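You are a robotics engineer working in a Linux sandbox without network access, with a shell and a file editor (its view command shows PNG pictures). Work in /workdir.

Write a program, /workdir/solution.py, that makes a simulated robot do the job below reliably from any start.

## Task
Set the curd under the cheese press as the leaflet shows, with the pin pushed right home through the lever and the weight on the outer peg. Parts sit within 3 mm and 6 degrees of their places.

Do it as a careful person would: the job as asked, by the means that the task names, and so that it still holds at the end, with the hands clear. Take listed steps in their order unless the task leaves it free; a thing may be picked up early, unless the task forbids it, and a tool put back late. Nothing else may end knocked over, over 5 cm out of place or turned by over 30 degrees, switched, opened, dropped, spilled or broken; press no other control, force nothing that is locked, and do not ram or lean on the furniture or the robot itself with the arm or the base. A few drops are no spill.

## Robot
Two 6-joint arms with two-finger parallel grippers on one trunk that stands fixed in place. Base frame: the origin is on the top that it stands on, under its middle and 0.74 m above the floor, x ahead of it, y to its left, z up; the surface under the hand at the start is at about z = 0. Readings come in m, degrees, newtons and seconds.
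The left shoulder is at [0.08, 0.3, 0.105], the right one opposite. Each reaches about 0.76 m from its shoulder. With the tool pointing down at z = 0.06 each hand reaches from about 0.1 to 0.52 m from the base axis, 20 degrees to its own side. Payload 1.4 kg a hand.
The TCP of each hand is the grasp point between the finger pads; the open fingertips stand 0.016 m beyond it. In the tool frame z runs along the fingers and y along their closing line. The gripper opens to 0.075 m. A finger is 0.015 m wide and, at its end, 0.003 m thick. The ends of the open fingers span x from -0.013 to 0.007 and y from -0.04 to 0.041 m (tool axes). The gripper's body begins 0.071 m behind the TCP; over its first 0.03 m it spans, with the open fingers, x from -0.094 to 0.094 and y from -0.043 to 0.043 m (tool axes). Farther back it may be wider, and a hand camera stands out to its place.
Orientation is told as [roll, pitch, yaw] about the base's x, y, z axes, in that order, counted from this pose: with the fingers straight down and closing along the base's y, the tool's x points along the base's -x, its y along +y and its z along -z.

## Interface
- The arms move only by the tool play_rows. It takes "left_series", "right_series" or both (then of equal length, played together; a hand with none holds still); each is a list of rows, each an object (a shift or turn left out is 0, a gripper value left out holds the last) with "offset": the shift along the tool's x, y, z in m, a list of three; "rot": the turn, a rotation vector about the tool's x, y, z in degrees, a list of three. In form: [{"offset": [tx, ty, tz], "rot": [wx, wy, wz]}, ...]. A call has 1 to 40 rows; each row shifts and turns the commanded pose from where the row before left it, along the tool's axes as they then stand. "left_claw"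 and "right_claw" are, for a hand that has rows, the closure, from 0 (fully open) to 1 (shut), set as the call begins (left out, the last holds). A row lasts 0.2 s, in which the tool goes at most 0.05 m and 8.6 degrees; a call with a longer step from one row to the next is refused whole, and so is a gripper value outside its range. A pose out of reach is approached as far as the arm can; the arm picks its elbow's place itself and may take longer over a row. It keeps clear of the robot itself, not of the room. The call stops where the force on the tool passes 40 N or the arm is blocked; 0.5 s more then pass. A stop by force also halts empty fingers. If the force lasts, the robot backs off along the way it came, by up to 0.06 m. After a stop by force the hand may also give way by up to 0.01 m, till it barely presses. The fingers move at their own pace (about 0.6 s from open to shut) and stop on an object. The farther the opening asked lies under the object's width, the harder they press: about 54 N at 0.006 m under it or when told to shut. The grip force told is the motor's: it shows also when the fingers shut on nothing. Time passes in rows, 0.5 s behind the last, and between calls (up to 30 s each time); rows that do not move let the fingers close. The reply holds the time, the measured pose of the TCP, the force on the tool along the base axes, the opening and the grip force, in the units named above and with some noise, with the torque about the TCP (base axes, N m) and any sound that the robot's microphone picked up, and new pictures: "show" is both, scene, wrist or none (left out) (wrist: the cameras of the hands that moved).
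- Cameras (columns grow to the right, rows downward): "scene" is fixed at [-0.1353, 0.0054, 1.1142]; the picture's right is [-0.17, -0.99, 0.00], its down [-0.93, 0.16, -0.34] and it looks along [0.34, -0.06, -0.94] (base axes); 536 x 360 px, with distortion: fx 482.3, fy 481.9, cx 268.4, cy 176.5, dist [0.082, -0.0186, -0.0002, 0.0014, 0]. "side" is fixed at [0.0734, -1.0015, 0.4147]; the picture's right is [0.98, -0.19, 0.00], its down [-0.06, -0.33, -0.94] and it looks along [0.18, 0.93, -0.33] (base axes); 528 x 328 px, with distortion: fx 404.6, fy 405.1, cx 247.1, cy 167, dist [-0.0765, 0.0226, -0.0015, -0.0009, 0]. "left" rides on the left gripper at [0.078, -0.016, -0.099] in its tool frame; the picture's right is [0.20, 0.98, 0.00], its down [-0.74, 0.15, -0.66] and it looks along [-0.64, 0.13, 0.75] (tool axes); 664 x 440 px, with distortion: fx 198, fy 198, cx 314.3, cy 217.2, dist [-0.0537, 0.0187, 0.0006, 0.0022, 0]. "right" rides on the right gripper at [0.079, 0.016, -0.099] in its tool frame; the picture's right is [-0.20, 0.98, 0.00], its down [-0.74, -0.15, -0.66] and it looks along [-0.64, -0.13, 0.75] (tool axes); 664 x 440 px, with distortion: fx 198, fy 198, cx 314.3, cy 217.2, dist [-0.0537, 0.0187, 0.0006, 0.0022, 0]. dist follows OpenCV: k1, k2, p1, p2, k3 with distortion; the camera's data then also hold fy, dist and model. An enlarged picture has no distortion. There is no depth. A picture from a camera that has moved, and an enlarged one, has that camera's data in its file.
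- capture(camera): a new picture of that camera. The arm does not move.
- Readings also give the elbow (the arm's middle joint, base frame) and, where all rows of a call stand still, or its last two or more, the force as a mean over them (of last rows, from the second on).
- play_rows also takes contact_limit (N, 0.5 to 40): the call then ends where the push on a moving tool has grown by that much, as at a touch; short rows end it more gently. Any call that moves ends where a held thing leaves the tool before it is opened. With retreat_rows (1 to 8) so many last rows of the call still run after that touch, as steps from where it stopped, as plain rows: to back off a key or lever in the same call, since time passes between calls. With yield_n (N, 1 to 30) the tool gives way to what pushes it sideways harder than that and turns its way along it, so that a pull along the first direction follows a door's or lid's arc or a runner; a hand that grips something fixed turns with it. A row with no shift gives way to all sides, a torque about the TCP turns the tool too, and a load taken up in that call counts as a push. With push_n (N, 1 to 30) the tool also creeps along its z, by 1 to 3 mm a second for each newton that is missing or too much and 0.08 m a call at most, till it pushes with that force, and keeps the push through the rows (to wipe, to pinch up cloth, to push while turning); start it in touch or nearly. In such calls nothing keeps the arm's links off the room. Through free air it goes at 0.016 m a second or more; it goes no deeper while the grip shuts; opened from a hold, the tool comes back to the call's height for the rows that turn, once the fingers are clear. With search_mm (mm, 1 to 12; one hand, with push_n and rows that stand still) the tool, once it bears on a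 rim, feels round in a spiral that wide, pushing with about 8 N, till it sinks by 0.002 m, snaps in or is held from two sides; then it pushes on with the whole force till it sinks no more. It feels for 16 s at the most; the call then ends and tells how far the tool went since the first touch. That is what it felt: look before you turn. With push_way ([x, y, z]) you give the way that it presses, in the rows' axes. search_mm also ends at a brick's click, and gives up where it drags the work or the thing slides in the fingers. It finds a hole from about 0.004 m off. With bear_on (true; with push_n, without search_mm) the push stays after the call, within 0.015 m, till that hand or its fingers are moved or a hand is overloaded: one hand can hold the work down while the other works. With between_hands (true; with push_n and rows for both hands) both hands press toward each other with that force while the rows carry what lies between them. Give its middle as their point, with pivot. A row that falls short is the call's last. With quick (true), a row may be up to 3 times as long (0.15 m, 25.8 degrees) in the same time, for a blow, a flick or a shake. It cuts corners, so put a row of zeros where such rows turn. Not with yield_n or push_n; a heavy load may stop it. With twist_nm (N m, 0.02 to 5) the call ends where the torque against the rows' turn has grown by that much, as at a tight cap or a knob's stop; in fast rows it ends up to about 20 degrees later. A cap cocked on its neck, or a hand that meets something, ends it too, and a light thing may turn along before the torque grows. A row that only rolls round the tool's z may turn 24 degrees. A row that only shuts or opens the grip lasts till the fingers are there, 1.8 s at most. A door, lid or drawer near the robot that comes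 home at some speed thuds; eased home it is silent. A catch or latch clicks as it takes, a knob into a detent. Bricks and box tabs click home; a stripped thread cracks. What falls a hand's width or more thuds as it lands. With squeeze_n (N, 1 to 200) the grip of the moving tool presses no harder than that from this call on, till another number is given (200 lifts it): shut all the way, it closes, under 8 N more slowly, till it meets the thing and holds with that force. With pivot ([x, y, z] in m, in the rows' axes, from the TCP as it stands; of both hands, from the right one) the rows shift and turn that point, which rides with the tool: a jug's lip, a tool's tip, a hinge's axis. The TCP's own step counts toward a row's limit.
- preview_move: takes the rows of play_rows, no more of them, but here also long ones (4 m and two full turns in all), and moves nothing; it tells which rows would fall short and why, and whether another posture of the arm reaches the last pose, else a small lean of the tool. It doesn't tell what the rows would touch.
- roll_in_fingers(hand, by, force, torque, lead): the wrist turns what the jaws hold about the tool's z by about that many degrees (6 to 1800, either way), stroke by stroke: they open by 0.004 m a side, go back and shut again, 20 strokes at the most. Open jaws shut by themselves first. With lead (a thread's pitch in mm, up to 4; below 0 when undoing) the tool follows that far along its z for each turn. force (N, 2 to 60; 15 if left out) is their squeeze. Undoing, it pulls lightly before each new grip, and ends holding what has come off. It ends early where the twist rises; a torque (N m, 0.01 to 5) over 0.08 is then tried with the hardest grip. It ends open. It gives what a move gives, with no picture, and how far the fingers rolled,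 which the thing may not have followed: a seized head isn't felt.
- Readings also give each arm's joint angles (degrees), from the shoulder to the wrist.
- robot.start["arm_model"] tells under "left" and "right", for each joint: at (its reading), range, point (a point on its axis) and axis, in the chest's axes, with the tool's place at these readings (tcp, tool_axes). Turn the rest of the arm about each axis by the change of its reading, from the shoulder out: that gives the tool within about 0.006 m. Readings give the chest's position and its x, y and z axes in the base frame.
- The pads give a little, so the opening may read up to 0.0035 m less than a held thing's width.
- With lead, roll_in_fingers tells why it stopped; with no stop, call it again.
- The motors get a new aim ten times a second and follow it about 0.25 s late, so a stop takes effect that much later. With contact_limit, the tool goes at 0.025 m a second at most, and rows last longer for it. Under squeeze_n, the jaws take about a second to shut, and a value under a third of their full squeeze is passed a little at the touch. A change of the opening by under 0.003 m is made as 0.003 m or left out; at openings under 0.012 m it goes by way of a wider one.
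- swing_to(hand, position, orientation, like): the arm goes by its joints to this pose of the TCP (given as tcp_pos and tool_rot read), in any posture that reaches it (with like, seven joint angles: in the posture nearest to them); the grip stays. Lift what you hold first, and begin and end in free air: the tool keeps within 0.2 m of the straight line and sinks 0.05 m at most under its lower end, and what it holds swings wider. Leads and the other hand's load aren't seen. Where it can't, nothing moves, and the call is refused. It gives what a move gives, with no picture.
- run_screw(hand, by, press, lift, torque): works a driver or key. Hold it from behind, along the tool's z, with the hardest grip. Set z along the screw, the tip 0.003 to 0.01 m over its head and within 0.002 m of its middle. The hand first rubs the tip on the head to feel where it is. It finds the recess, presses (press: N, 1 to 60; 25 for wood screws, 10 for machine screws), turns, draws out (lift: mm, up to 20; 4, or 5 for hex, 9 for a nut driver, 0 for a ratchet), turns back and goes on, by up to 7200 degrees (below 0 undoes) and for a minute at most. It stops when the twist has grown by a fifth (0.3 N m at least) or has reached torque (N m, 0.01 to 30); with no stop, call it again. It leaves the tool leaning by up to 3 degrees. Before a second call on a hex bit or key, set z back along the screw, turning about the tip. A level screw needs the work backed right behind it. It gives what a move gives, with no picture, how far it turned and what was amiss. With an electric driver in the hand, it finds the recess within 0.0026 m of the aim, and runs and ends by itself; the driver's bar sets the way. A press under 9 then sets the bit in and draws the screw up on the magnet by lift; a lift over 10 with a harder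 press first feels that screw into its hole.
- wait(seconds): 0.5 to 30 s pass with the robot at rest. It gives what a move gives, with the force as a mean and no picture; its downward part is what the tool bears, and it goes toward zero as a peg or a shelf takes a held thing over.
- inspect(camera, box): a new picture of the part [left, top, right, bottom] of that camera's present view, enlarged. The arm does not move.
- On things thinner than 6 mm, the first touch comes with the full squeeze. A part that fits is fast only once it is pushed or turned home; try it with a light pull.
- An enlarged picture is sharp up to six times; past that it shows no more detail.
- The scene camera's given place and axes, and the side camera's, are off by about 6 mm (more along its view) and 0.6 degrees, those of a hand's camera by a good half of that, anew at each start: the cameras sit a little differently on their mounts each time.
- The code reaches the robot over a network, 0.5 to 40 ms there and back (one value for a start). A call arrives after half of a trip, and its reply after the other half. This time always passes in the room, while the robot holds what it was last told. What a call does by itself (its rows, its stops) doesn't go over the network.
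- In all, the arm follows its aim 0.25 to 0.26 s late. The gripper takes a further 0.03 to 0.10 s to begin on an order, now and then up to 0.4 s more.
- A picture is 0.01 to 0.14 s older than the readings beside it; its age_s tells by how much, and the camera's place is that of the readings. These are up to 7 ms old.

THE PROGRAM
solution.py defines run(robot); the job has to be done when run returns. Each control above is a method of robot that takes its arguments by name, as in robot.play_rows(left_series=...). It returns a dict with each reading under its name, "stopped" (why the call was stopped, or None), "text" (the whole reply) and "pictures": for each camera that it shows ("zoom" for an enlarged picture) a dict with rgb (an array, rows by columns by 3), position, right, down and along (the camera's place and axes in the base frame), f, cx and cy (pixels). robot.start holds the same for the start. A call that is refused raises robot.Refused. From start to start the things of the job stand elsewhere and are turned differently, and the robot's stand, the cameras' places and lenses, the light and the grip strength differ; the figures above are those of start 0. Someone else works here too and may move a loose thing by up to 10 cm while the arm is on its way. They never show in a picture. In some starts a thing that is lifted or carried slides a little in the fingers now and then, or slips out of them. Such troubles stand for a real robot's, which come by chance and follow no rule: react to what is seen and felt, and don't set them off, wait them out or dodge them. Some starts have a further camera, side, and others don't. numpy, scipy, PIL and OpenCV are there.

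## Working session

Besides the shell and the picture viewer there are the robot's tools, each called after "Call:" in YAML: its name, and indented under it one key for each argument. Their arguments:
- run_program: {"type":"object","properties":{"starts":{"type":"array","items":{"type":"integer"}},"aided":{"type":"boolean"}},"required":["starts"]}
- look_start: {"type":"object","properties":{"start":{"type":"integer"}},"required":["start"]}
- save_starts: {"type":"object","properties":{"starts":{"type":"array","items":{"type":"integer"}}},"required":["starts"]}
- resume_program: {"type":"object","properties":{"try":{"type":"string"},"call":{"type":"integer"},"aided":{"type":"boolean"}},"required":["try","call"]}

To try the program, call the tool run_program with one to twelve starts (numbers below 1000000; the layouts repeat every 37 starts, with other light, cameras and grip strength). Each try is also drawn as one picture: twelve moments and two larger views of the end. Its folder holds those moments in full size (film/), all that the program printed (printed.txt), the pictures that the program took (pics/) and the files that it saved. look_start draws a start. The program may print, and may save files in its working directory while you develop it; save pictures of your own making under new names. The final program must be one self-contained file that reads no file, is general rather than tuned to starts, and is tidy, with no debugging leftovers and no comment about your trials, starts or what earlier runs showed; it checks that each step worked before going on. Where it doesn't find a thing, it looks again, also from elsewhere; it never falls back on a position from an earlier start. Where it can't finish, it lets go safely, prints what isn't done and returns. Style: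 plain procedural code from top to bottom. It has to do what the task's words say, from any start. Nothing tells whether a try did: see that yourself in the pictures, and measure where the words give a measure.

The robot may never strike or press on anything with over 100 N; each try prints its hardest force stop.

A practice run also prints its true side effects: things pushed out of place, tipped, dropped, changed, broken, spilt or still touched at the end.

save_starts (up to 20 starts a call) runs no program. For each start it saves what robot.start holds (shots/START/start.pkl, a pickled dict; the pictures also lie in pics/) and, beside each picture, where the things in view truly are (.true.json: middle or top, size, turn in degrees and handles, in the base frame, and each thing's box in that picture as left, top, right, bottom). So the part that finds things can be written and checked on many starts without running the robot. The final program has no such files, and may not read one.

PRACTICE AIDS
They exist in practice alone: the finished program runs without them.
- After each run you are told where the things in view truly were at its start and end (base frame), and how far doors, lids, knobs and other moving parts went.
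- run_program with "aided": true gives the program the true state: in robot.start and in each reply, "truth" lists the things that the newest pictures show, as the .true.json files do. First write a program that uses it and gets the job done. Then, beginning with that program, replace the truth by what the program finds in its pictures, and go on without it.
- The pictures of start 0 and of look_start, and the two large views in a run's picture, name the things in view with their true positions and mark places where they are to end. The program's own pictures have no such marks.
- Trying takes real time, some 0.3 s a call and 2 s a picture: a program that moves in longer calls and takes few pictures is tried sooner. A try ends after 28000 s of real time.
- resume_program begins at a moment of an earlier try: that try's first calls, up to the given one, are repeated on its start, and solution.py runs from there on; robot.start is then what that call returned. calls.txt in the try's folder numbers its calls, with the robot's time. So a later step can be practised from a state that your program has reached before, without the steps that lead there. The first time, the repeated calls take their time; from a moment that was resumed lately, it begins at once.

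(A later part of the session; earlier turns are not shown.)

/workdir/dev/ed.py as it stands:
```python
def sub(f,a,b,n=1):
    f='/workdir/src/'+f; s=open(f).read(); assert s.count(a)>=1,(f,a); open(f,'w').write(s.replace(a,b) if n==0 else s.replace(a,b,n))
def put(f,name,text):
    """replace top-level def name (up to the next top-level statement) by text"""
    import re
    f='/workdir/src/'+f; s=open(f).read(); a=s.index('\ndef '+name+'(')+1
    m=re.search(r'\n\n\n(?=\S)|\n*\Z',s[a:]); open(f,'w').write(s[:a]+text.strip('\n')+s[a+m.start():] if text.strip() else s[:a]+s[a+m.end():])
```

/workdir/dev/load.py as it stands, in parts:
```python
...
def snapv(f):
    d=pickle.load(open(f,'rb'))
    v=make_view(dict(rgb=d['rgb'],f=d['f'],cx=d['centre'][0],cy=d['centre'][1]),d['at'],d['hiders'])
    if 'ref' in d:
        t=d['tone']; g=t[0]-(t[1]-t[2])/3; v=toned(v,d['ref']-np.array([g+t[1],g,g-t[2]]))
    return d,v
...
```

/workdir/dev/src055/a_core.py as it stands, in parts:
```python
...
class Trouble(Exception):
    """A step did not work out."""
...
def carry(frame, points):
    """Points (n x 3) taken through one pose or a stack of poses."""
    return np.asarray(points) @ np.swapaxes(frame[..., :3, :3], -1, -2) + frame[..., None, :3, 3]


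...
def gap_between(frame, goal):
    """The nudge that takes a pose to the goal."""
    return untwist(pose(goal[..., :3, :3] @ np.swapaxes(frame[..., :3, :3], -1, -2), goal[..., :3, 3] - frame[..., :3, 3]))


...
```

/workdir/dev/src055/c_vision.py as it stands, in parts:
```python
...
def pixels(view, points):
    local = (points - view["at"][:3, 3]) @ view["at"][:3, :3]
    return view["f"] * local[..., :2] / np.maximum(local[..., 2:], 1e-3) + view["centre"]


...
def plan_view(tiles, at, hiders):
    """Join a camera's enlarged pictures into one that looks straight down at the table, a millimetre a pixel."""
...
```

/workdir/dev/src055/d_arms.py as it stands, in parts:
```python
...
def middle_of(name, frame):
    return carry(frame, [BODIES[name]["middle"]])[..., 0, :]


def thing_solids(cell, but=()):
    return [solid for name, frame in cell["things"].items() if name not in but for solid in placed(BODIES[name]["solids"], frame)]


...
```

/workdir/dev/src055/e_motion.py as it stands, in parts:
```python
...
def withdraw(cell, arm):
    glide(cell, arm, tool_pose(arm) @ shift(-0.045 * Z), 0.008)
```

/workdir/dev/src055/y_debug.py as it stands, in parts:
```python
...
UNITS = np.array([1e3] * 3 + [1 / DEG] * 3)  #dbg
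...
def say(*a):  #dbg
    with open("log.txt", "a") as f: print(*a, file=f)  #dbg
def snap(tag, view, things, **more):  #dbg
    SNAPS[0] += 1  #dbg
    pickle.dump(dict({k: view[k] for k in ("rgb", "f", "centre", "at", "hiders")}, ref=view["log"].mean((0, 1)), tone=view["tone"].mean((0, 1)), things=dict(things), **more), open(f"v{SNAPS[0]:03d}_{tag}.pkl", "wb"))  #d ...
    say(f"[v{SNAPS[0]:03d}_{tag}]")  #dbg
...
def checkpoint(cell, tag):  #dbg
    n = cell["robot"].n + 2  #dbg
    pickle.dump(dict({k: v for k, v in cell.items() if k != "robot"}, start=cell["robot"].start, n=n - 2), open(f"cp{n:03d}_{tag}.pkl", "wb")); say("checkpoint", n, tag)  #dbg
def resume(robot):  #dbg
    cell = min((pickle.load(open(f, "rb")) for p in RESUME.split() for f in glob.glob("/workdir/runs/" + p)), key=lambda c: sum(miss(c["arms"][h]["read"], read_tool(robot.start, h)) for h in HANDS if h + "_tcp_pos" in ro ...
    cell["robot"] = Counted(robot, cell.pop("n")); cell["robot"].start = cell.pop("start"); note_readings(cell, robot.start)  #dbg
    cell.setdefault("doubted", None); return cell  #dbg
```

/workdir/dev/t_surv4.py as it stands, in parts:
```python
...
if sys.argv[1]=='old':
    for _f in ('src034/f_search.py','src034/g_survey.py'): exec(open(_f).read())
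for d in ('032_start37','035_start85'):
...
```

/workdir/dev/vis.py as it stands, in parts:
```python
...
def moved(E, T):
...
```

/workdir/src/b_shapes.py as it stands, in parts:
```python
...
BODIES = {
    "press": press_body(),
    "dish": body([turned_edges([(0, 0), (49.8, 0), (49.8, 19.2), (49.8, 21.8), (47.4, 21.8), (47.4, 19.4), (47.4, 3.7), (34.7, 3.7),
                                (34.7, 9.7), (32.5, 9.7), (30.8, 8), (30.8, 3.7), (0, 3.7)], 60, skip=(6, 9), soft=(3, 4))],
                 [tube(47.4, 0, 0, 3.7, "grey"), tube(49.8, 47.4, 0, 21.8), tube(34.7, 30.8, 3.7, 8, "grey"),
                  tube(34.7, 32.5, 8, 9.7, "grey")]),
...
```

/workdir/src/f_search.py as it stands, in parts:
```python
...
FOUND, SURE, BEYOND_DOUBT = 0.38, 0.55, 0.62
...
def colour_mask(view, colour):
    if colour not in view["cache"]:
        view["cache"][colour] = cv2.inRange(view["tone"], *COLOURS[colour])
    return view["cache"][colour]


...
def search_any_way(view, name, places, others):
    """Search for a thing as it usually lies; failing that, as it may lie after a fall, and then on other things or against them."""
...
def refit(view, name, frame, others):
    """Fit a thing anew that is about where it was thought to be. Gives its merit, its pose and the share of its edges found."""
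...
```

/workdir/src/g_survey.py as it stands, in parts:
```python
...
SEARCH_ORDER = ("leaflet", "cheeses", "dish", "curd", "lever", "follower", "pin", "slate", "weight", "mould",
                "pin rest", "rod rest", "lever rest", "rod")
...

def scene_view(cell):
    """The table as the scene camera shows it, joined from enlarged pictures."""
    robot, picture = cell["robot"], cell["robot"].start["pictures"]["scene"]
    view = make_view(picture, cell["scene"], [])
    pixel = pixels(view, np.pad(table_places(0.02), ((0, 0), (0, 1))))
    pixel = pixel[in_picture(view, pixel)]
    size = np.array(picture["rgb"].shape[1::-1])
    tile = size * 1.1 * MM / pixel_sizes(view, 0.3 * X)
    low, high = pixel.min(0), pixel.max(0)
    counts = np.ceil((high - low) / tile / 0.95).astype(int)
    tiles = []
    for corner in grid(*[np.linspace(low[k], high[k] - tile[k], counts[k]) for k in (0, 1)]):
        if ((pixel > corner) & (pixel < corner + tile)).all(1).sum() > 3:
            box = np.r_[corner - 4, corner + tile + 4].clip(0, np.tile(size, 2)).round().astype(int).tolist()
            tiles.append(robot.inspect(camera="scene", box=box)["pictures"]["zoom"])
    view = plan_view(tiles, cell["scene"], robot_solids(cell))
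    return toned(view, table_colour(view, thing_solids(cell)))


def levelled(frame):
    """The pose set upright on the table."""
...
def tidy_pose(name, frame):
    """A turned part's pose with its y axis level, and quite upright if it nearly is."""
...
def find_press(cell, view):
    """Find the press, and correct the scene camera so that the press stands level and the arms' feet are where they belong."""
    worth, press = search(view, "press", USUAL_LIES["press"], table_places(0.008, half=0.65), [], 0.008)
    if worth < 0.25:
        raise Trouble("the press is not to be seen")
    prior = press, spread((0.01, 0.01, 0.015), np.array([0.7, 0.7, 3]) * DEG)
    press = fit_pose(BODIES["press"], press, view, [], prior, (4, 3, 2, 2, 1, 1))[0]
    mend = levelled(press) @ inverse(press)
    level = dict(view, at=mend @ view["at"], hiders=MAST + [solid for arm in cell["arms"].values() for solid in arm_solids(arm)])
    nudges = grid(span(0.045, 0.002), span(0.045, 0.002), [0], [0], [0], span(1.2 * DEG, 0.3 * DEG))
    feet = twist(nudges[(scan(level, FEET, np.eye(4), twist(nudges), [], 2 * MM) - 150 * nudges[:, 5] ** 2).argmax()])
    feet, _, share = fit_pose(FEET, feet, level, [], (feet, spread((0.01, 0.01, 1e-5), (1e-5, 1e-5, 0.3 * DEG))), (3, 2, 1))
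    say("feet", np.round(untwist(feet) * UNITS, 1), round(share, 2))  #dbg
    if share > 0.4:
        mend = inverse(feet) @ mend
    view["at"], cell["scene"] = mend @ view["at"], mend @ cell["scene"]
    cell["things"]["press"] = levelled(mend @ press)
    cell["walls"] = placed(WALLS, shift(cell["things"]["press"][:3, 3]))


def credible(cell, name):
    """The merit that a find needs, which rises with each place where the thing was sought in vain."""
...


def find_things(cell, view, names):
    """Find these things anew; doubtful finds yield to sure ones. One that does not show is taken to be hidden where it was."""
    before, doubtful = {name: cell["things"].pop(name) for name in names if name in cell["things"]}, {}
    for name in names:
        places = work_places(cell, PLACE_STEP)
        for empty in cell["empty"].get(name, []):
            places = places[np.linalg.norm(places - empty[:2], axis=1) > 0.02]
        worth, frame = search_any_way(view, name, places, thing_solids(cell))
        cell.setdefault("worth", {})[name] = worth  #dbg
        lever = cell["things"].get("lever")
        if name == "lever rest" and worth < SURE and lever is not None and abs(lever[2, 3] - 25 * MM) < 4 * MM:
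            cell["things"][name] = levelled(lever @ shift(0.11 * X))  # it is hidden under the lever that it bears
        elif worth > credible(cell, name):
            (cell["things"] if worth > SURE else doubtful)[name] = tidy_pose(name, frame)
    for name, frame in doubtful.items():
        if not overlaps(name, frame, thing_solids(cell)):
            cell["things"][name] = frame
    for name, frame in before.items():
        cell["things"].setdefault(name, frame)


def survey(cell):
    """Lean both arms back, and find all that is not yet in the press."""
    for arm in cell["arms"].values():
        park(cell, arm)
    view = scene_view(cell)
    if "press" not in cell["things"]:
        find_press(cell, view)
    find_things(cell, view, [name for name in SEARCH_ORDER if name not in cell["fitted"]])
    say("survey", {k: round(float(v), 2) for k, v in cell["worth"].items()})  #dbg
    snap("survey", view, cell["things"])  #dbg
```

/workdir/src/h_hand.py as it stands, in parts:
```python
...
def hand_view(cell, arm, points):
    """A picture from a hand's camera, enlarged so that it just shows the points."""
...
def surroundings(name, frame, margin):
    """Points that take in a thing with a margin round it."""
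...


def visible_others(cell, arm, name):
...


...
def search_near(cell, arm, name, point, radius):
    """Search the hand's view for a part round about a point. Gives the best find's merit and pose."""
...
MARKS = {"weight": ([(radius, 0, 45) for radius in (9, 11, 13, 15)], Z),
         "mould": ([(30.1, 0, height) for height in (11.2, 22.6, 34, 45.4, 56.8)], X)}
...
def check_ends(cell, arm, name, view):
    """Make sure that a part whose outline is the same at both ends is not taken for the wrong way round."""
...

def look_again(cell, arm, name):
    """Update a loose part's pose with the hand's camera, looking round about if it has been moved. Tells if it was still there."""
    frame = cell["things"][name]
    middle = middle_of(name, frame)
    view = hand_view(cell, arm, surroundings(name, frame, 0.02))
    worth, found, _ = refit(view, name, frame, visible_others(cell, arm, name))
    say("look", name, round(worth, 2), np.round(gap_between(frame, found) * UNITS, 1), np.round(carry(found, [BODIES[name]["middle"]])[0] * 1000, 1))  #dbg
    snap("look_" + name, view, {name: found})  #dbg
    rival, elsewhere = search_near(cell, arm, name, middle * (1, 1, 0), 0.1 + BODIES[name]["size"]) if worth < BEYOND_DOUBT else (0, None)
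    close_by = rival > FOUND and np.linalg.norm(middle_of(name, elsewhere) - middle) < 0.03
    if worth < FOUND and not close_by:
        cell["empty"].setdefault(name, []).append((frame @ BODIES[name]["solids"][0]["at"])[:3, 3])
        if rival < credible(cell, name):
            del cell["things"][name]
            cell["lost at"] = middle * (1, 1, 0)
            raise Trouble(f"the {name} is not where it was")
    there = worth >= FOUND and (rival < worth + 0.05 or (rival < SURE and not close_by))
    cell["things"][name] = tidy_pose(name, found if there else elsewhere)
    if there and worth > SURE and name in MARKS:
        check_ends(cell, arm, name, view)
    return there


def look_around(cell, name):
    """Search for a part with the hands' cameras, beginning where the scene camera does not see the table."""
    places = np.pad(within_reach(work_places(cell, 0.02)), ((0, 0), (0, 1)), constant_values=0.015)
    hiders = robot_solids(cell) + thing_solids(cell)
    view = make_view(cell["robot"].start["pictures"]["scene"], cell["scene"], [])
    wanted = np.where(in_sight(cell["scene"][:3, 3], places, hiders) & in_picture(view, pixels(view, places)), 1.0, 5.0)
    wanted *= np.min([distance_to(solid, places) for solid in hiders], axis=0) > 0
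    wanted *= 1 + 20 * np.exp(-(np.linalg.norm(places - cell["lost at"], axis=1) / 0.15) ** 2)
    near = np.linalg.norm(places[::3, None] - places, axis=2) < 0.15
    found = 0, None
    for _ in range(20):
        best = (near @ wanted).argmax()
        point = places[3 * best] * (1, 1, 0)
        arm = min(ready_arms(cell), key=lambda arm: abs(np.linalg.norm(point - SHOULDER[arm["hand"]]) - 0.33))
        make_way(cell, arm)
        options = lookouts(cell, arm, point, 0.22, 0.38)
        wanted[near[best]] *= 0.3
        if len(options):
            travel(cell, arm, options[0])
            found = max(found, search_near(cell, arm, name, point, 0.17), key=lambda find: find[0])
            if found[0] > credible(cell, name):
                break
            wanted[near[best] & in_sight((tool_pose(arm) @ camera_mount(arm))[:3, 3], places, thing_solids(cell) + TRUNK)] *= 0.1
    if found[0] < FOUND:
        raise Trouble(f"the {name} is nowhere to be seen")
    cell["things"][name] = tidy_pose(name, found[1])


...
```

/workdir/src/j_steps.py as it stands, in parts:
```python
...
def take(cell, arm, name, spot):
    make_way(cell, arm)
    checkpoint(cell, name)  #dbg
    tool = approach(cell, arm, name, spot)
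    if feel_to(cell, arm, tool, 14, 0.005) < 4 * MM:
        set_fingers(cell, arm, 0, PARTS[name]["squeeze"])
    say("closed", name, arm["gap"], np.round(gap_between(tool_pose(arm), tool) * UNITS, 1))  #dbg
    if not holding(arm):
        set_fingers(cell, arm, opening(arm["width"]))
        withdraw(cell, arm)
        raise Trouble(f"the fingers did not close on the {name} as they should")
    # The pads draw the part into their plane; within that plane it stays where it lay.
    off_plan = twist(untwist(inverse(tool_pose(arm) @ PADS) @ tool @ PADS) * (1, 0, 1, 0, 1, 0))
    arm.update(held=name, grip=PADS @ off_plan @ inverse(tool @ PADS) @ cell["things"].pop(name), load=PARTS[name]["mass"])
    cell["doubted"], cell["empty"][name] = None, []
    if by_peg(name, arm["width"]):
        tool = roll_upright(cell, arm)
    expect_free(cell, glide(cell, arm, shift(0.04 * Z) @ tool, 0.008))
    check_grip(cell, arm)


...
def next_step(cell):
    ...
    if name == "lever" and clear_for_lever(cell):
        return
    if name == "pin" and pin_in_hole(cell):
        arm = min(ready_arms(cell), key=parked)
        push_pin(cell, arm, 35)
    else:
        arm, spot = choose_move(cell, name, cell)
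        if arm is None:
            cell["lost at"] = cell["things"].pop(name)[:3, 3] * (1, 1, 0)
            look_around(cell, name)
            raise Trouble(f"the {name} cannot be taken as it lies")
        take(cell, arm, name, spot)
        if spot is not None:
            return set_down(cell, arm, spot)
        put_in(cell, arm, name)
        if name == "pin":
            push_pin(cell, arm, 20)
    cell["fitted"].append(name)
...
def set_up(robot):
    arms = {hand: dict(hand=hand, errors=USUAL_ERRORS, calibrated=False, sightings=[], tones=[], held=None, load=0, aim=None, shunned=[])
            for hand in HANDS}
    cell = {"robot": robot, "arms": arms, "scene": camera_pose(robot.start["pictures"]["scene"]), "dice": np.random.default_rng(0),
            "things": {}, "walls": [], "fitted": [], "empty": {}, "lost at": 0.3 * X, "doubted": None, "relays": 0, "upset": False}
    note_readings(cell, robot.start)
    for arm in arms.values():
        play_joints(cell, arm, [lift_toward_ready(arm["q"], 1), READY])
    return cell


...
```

View /workdir/pics/a.png

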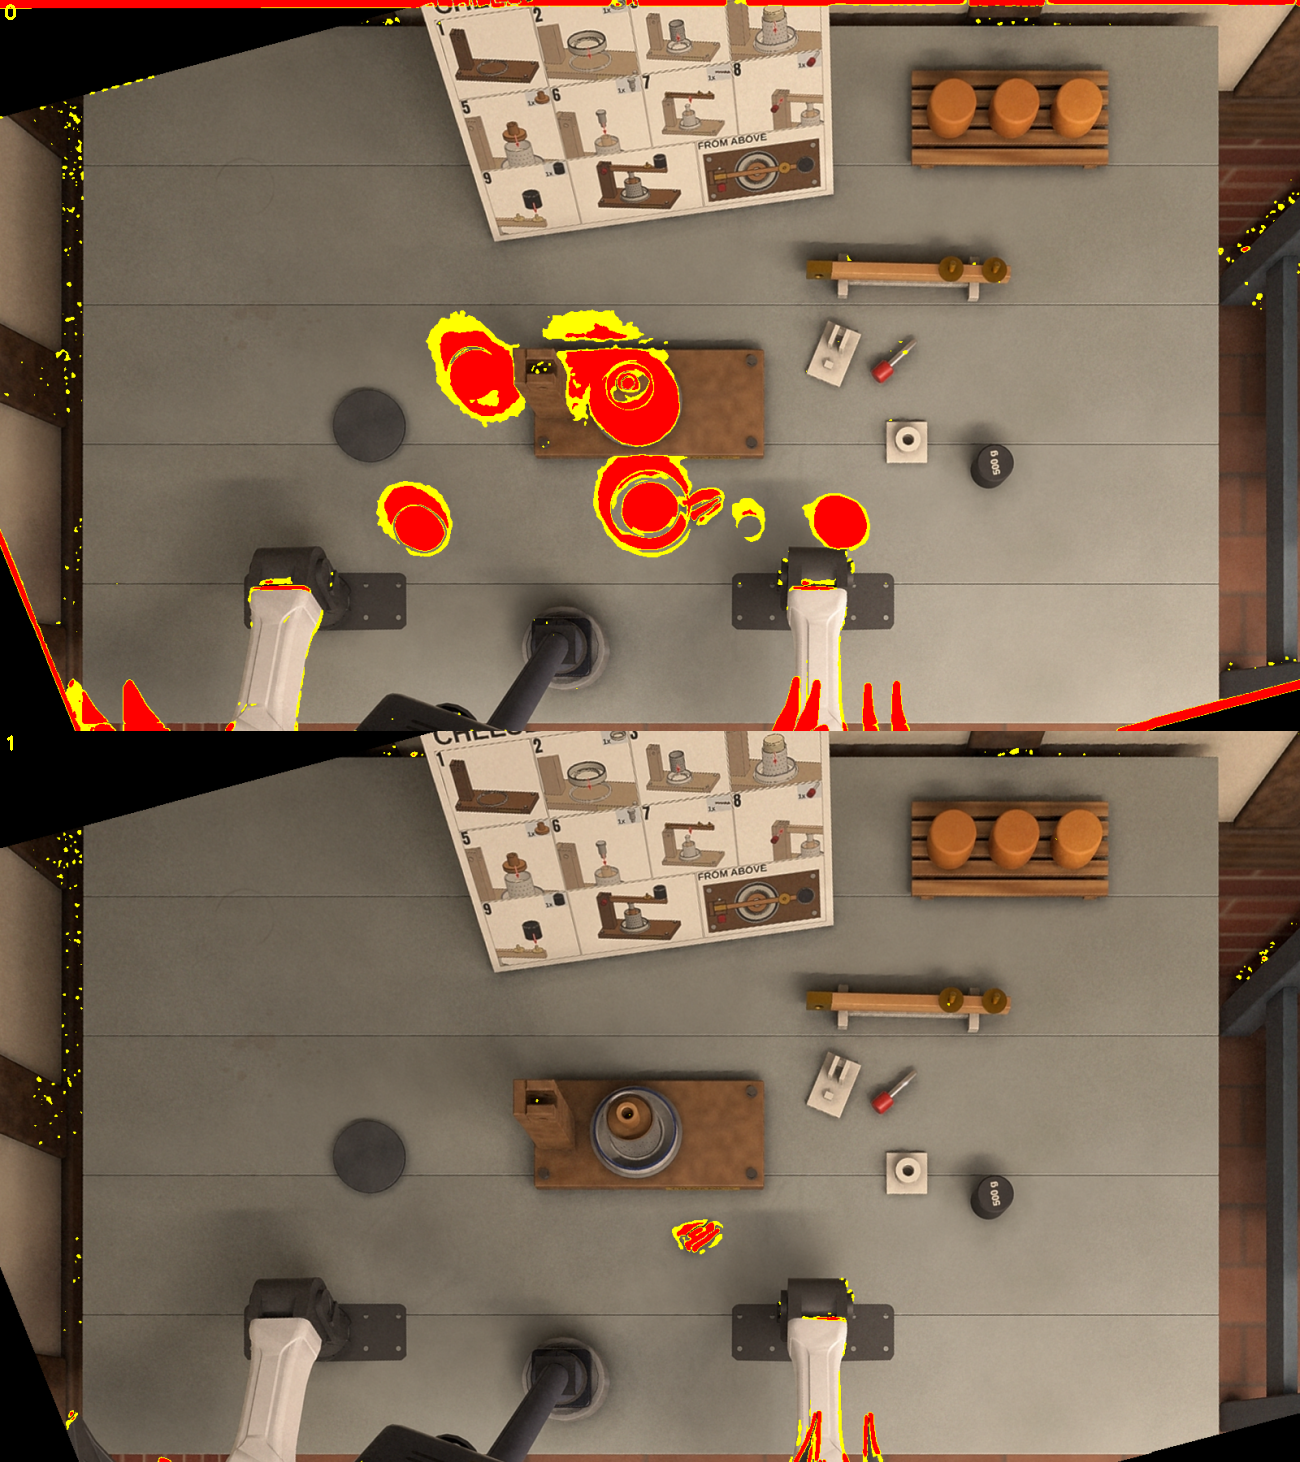

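```bash
cd /workdir/dev; export OMP_NUM_THREADS=1 OPENBLAS_NUM_THREADS=1; grep -n "scene_view\|\"empty\"" ../src/*.py | cut -c1-150; sed -n 60,103p ../src/g_survey.py | grep -n dbg; python - <<'E'
from ed import *
sub('g_survey.py','''def scene_view(cell):
    """The table as the scene camera shows it, joined from enlarged pictures."""''','''def scene_tiles(cell):
    """Enlarged pictures from the scene camera that cover the table."""''')
sub('g_survey.py','''["pictures"]["zoom"])
    view = plan_view(''','''["pictures"]["zoom"])
    return tiles


def table_view(cell, tiles):
    view = plan_view(''')
sub('g_survey.py','''    view["at"], cell["scene"] = mend @ view["at"], mend @ cell["scene"]
''','''    cell["scene"] = mend @ cell["scene"]
''')
sub('g_survey.py','''    view = scene_view(cell)
    if "press" not in cell["things"]:
        find_press(cell, view)
''','''    tiles = scene_tiles(cell)
    if "press" not in cell["things"]:
        find_press(cell, table_view(cell, tiles))
    view = table_view(cell, tiles)
''')
sub('g_survey.py','''def find_things(''','''def narrowed(view, name, tone, frame):
    """The view, marked with where a thing can be that an earlier one showed in this pose: there, or where something has changed."""
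    mask = 255 - cv2.inRange(cv2.GaussianBlur(view["tone"] - tone, (0, 0), 1.5), (-0.13,) * 3, (0.13,) * 3)
    cv2.fillConvexPoly(mask, cv2.convexHull(pixels(view, carry(frame, BODIES[name]["skin"])).astype(np.int32)), 255)
    return dict(view, possible=cv2.dilate(mask, np.ones((15, 15))))


def find_things(''')
sub('g_survey.py','''        worth, frame = search_any_way(view, name, places, thing_solids(cell))
''','''        sought = narrowed(view, name, *cell["last seen"][name]) if name in cell["last seen"] else view
        worth, frame = search_any_way(sought, name, places, thing_solids(cell))
        if worth > BEYOND_DOUBT:
            cell["last seen"][name] = view["tone"], frame
''')
sub('f_search.py','''    return view["cache"][colour]
''','''    return view["cache"][colour] & view.get("possible", 255)
''')
sub('j_steps.py','''            "things": {}, "walls": [], "fitted": [], "empty": {}, "lost at": 0.3 * X, "doubted": None, "relays": 0, "upset": False}''',
'''            "things": {}, "walls": [], "fitted": [], "last seen": {}, "empty": {}, "lost at": 0.3 * X, "doubted": None,
            "relays": 0, "upset": False}''')
put('h_hand.py','look_again','''def note_empty(cell, name):
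    """Remember that a part is not where it was thought to be."""
    cell["empty"].setdefault(name, []).append((cell["things"][name] @ BODIES[name]["solids"][0]["at"])[:3, 3])


def forget(cell, name):
    cell["lost at"] = middle_of(name, cell["things"].pop(name)) * (1, 1, 0)


def look_again(cell, arm, name):
    """Update a loose part's pose with the hand's camera, looking round about if it has been moved. Tells if it was still there."""
    frame, enough = cell["things"][name], credible(cell, name)
    middle = middle_of(name, frame)
    view = hand_view(cell, arm, surroundings(name, frame, 0.02))
    worth, found, _ = refit(view, name, frame, visible_others(cell, arm, name))
    say("look", name, round(worth, 2), np.round(gap_between(frame, found) * UNITS, 1), np.round(carry(found, [BODIES[name]["middle"]])[0] * 1000, 1))  #dbg
    snap("look_" + name, view, {name: found})  #dbg
    rival, elsewhere = 0, None
    if worth < BEYOND_DOUBT:
        rival, elsewhere = search_near(cell, arm, name, middle * (1, 1, 0), 0.1 + BODIES[name]["size"])
    close_by = rival > enough and np.linalg.norm(middle_of(name, elsewhere) - middle) < 0.03
    if worth < enough and not close_by:
        note_empty(cell, name)
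        if rival < credible(cell, name):
            forget(cell, name)
            raise Trouble(f"the {name} is not where it was")
    there = worth >= enough and (rival < worth + 0.05 or (rival < SURE and not close_by))
    cell["things"][name], cell["sure"] = tidy_pose(name, found if there else elsewhere), worth > SURE
    if there and cell["sure"] and name in MARKS:
        check_ends(cell, arm, name, view)
    return there
''')
sub('j_steps.py','"relays": 0, "upset": False}','"sure": True, "relays": 0, "upset": False}')
sub('j_steps.py','''        withdraw(cell, arm)
        raise Trouble(f"the fingers did not''','''        withdraw(cell, arm)
        if not cell["sure"]:
            note_empty(cell, name)
            forget(cell, name)
        raise Trouble(f"the fingers did not''')
sub('j_steps.py','''            cell["lost at"] = cell["things"].pop(name)[:3, 3] * (1, 1, 0)
''','''            forget(cell, name)
''')
sub('y_debug.py','cell.setdefault("doubted", None); return cell','cell.setdefault("last seen", {}); return cell')
sub('y_debug.py','''    pickle.dump(dict({k: v for k, v in cell.items() if k != "robot"}''','''    pickle.dump(dict({k: v for k, v in cell.items() if k not in ("robot", "last seen")}''')
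E
df -h /workdir | tail -1; sed -n '/^def find_things/,$p' ../src/g_survey.py; grep -n "def holding" -A6 ../src/*.py
```

```text
../src/g_survey.py:23:def scene_view(cell):
../src/g_survey.py:80:    return min(FOUND + 0.06 * len(cell["empty"].get(name, [])), SURE)
../src/g_survey.py:88:        for empty in cell["empty"].get(name, []):
../src/g_survey.py:108:    view = scene_view(cell)
../src/h_hand.py:189:        cell["empty"].setdefault(name, []).append((frame @ BODIES[name]["solids"][0]["at"])[:3, 3])
../src/j_steps.py:54:    cell["doubted"], cell["empty"][name] = None, []
../src/j_steps.py:344:            "things": {}, "walls": [], "fitted": [], "empty": {}, "lost at": 0.3 * X, "doubted": None, "relays": 0, "upset": Fal
11:    say("feet", np.round(untwist(feet) * UNITS, 1), round(share, 2))  #dbg
32:        cell.setdefault("worth", {})[name] = worth  #dbg
/dev/vda        252G   32G   51G  39% /
def find_things(cell, view, names):
    """Find these things anew; doubtful finds yield to sure ones. One that does not show is taken to be hidden where it was."""
    before, doubtful = {name: cell["things"].pop(name) for name in names if name in cell["things"]}, {}
    for name in names:
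        places = work_places(cell, PLACE_STEP)
        for empty in cell["empty"].get(name, []):
            places = places[np.linalg.norm(places - empty[:2], axis=1) > 0.02]
        sought = narrowed(view, name, *cell["last seen"][name]) if name in cell["last seen"] else view
        worth, frame = search_any_way(sought, name, places, thing_solids(cell))
        if worth > BEYOND_DOUBT:
            cell["last seen"][name] = view["tone"], frame
        cell.setdefault("worth", {})[name] = worth  #dbg
        lever = cell["things"].get("lever")
        if name == "lever rest" and worth < SURE and lever is not None and abs(lever[2, 3] - 25 * MM) < 4 * MM:
            cell["things"][name] = levelled(lever @ shift(0.11 * X))  # it is hidden under the lever that it bears
        elif worth > credible(cell, name):
            (cell["things"] if worth > SURE else doubtful)[name] = tidy_pose(name, frame)
    for name, frame in doubtful.items():
        if not overlaps(name, frame, thing_solids(cell)):
            cell["things"][name] = frame
    for name, frame in before.items():
        cell["things"].setdefault(name, frame)


def survey(cell):
    """Lean both arms back, and find all that is not yet in the press."""
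    for arm in cell["arms"].values():
        park(cell, arm)
    tiles = scene_tiles(cell)
    if "press" not in cell["things"]:
        find_press(cell, table_view(cell, tiles))
    view = table_view(cell, tiles)
    find_things(cell, view, [name for name in SEARCH_ORDER if name not in cell["fitted"]])
    say("survey", {k: round(float(v), 2) for k, v in cell["worth"].items()})  #dbg
    snap("survey", view, cell["things"])  #dbg


../src/i_plan.py:53:def holding(arm):
../src/i_plan.py-54-    return 0.6 * arm["width"] < arm["gap"] < arm["width"] + 3.5 * MM
../src/i_plan.py-55-
../src/i_plan.py-56-
../src/i_plan.py-57-def by_peg(name, widths):
../src/i_plan.py-58-    """Which grips are on a peg of the lever. They bear it only while it is upright, and do not guide it well enough to fit it."""
../src/i_plan.py-59-    return (name == "lever") & (np.asarray(widths) < 10 * MM)
```

```bash
cd /workdir/dev; export OMP_NUM_THREADS=1 OPENBLAS_NUM_THREADS=1; python - <<'E'
from ed import *
sub('h_hand.py','''    if found[0] < FOUND:
        raise Trouble(f"the {name} is nowhere''','''    if found[0] < credible(cell, name):  # with nothing better in sight, doubtful finds get another chance
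        cell["empty"][name] = []
    if found[0] < FOUND:
        raise Trouble(f"the {name} is nowhere''')
E
cat > t_chg2.py <<'E'
from load import *
say=lambda *a:0
fs=sorted(glob.glob('/workdir/runs/055_start197/v*survey*'))+sorted(glob.glob('/workdir/runs/059_start197/v*survey*'))
def K(v): return np.array([[v['f'],0,v['centre'][0]],[0,v['f'],v['centre'][1]],[0,0,1]])
D0,v0=snapv(fs[0])
for f in (fs[1],fs[6]):
    D,v=snapv(f); v['covered']=np.pad(cv2.erode((v['rgb'].max(2)>0).astype(np.uint8),np.ones((5,5)))[1:-1,1:-1],1)
    H=K(v)@v['at'][:3,:3].T@v0['at'][:3,:3]@np.linalg.inv(K(v0)); t=cv2.warpPerspective(v0['tone'],H,(2000,900))
    cell={'things':{n:x for n,x in D['things'].items() if n!='rod'},'empty':{},'last seen':{n:(t,x) for n,x in D0['things'].items() if n!='lever rest'}}
    t0=time.time(); find_things(cell,v,[n for n in SEARCH_ORDER if n not in ('dish','mould','curd','follower')])
    print({k:round(float(x),2) for k,x in cell['worth'].items()},middle_of('rod',cell['things']['rod']),cell['things']['rod'][:3,2],time.time()-t0)
E
python t_chg2.py; cd ..; dev/go.sh ''
```

```text
  leaning rod 0.46 0.3
{'leaflet': 0.9, 'cheeses': 0.73, 'lever': 0.81, 'pin': 0.79, 'slate': 0.92, 'weight': 0.9, 'pin rest': 0.7, 'rod rest': 0.87, 'lever rest': 0.21, 'rod': 0.46} [ 0.18 -0.16  0.02] [0. 0. 1.] 30.66444993019104
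  leaning rod 0.5 0.29
{'leaflet': 0.9, 'cheeses': 0.74, 'lever': 0.8, 'pin': 0.83, 'slate': 0.94, 'weight': 0.91, 'pin rest': 0.68, 'rod rest': 0.87, 'lever rest': 0.23, 'rod': 0.5} [ 0.18 -0.16  0.01] [-0.54  0.84  0.13] 30.383333683013916
```

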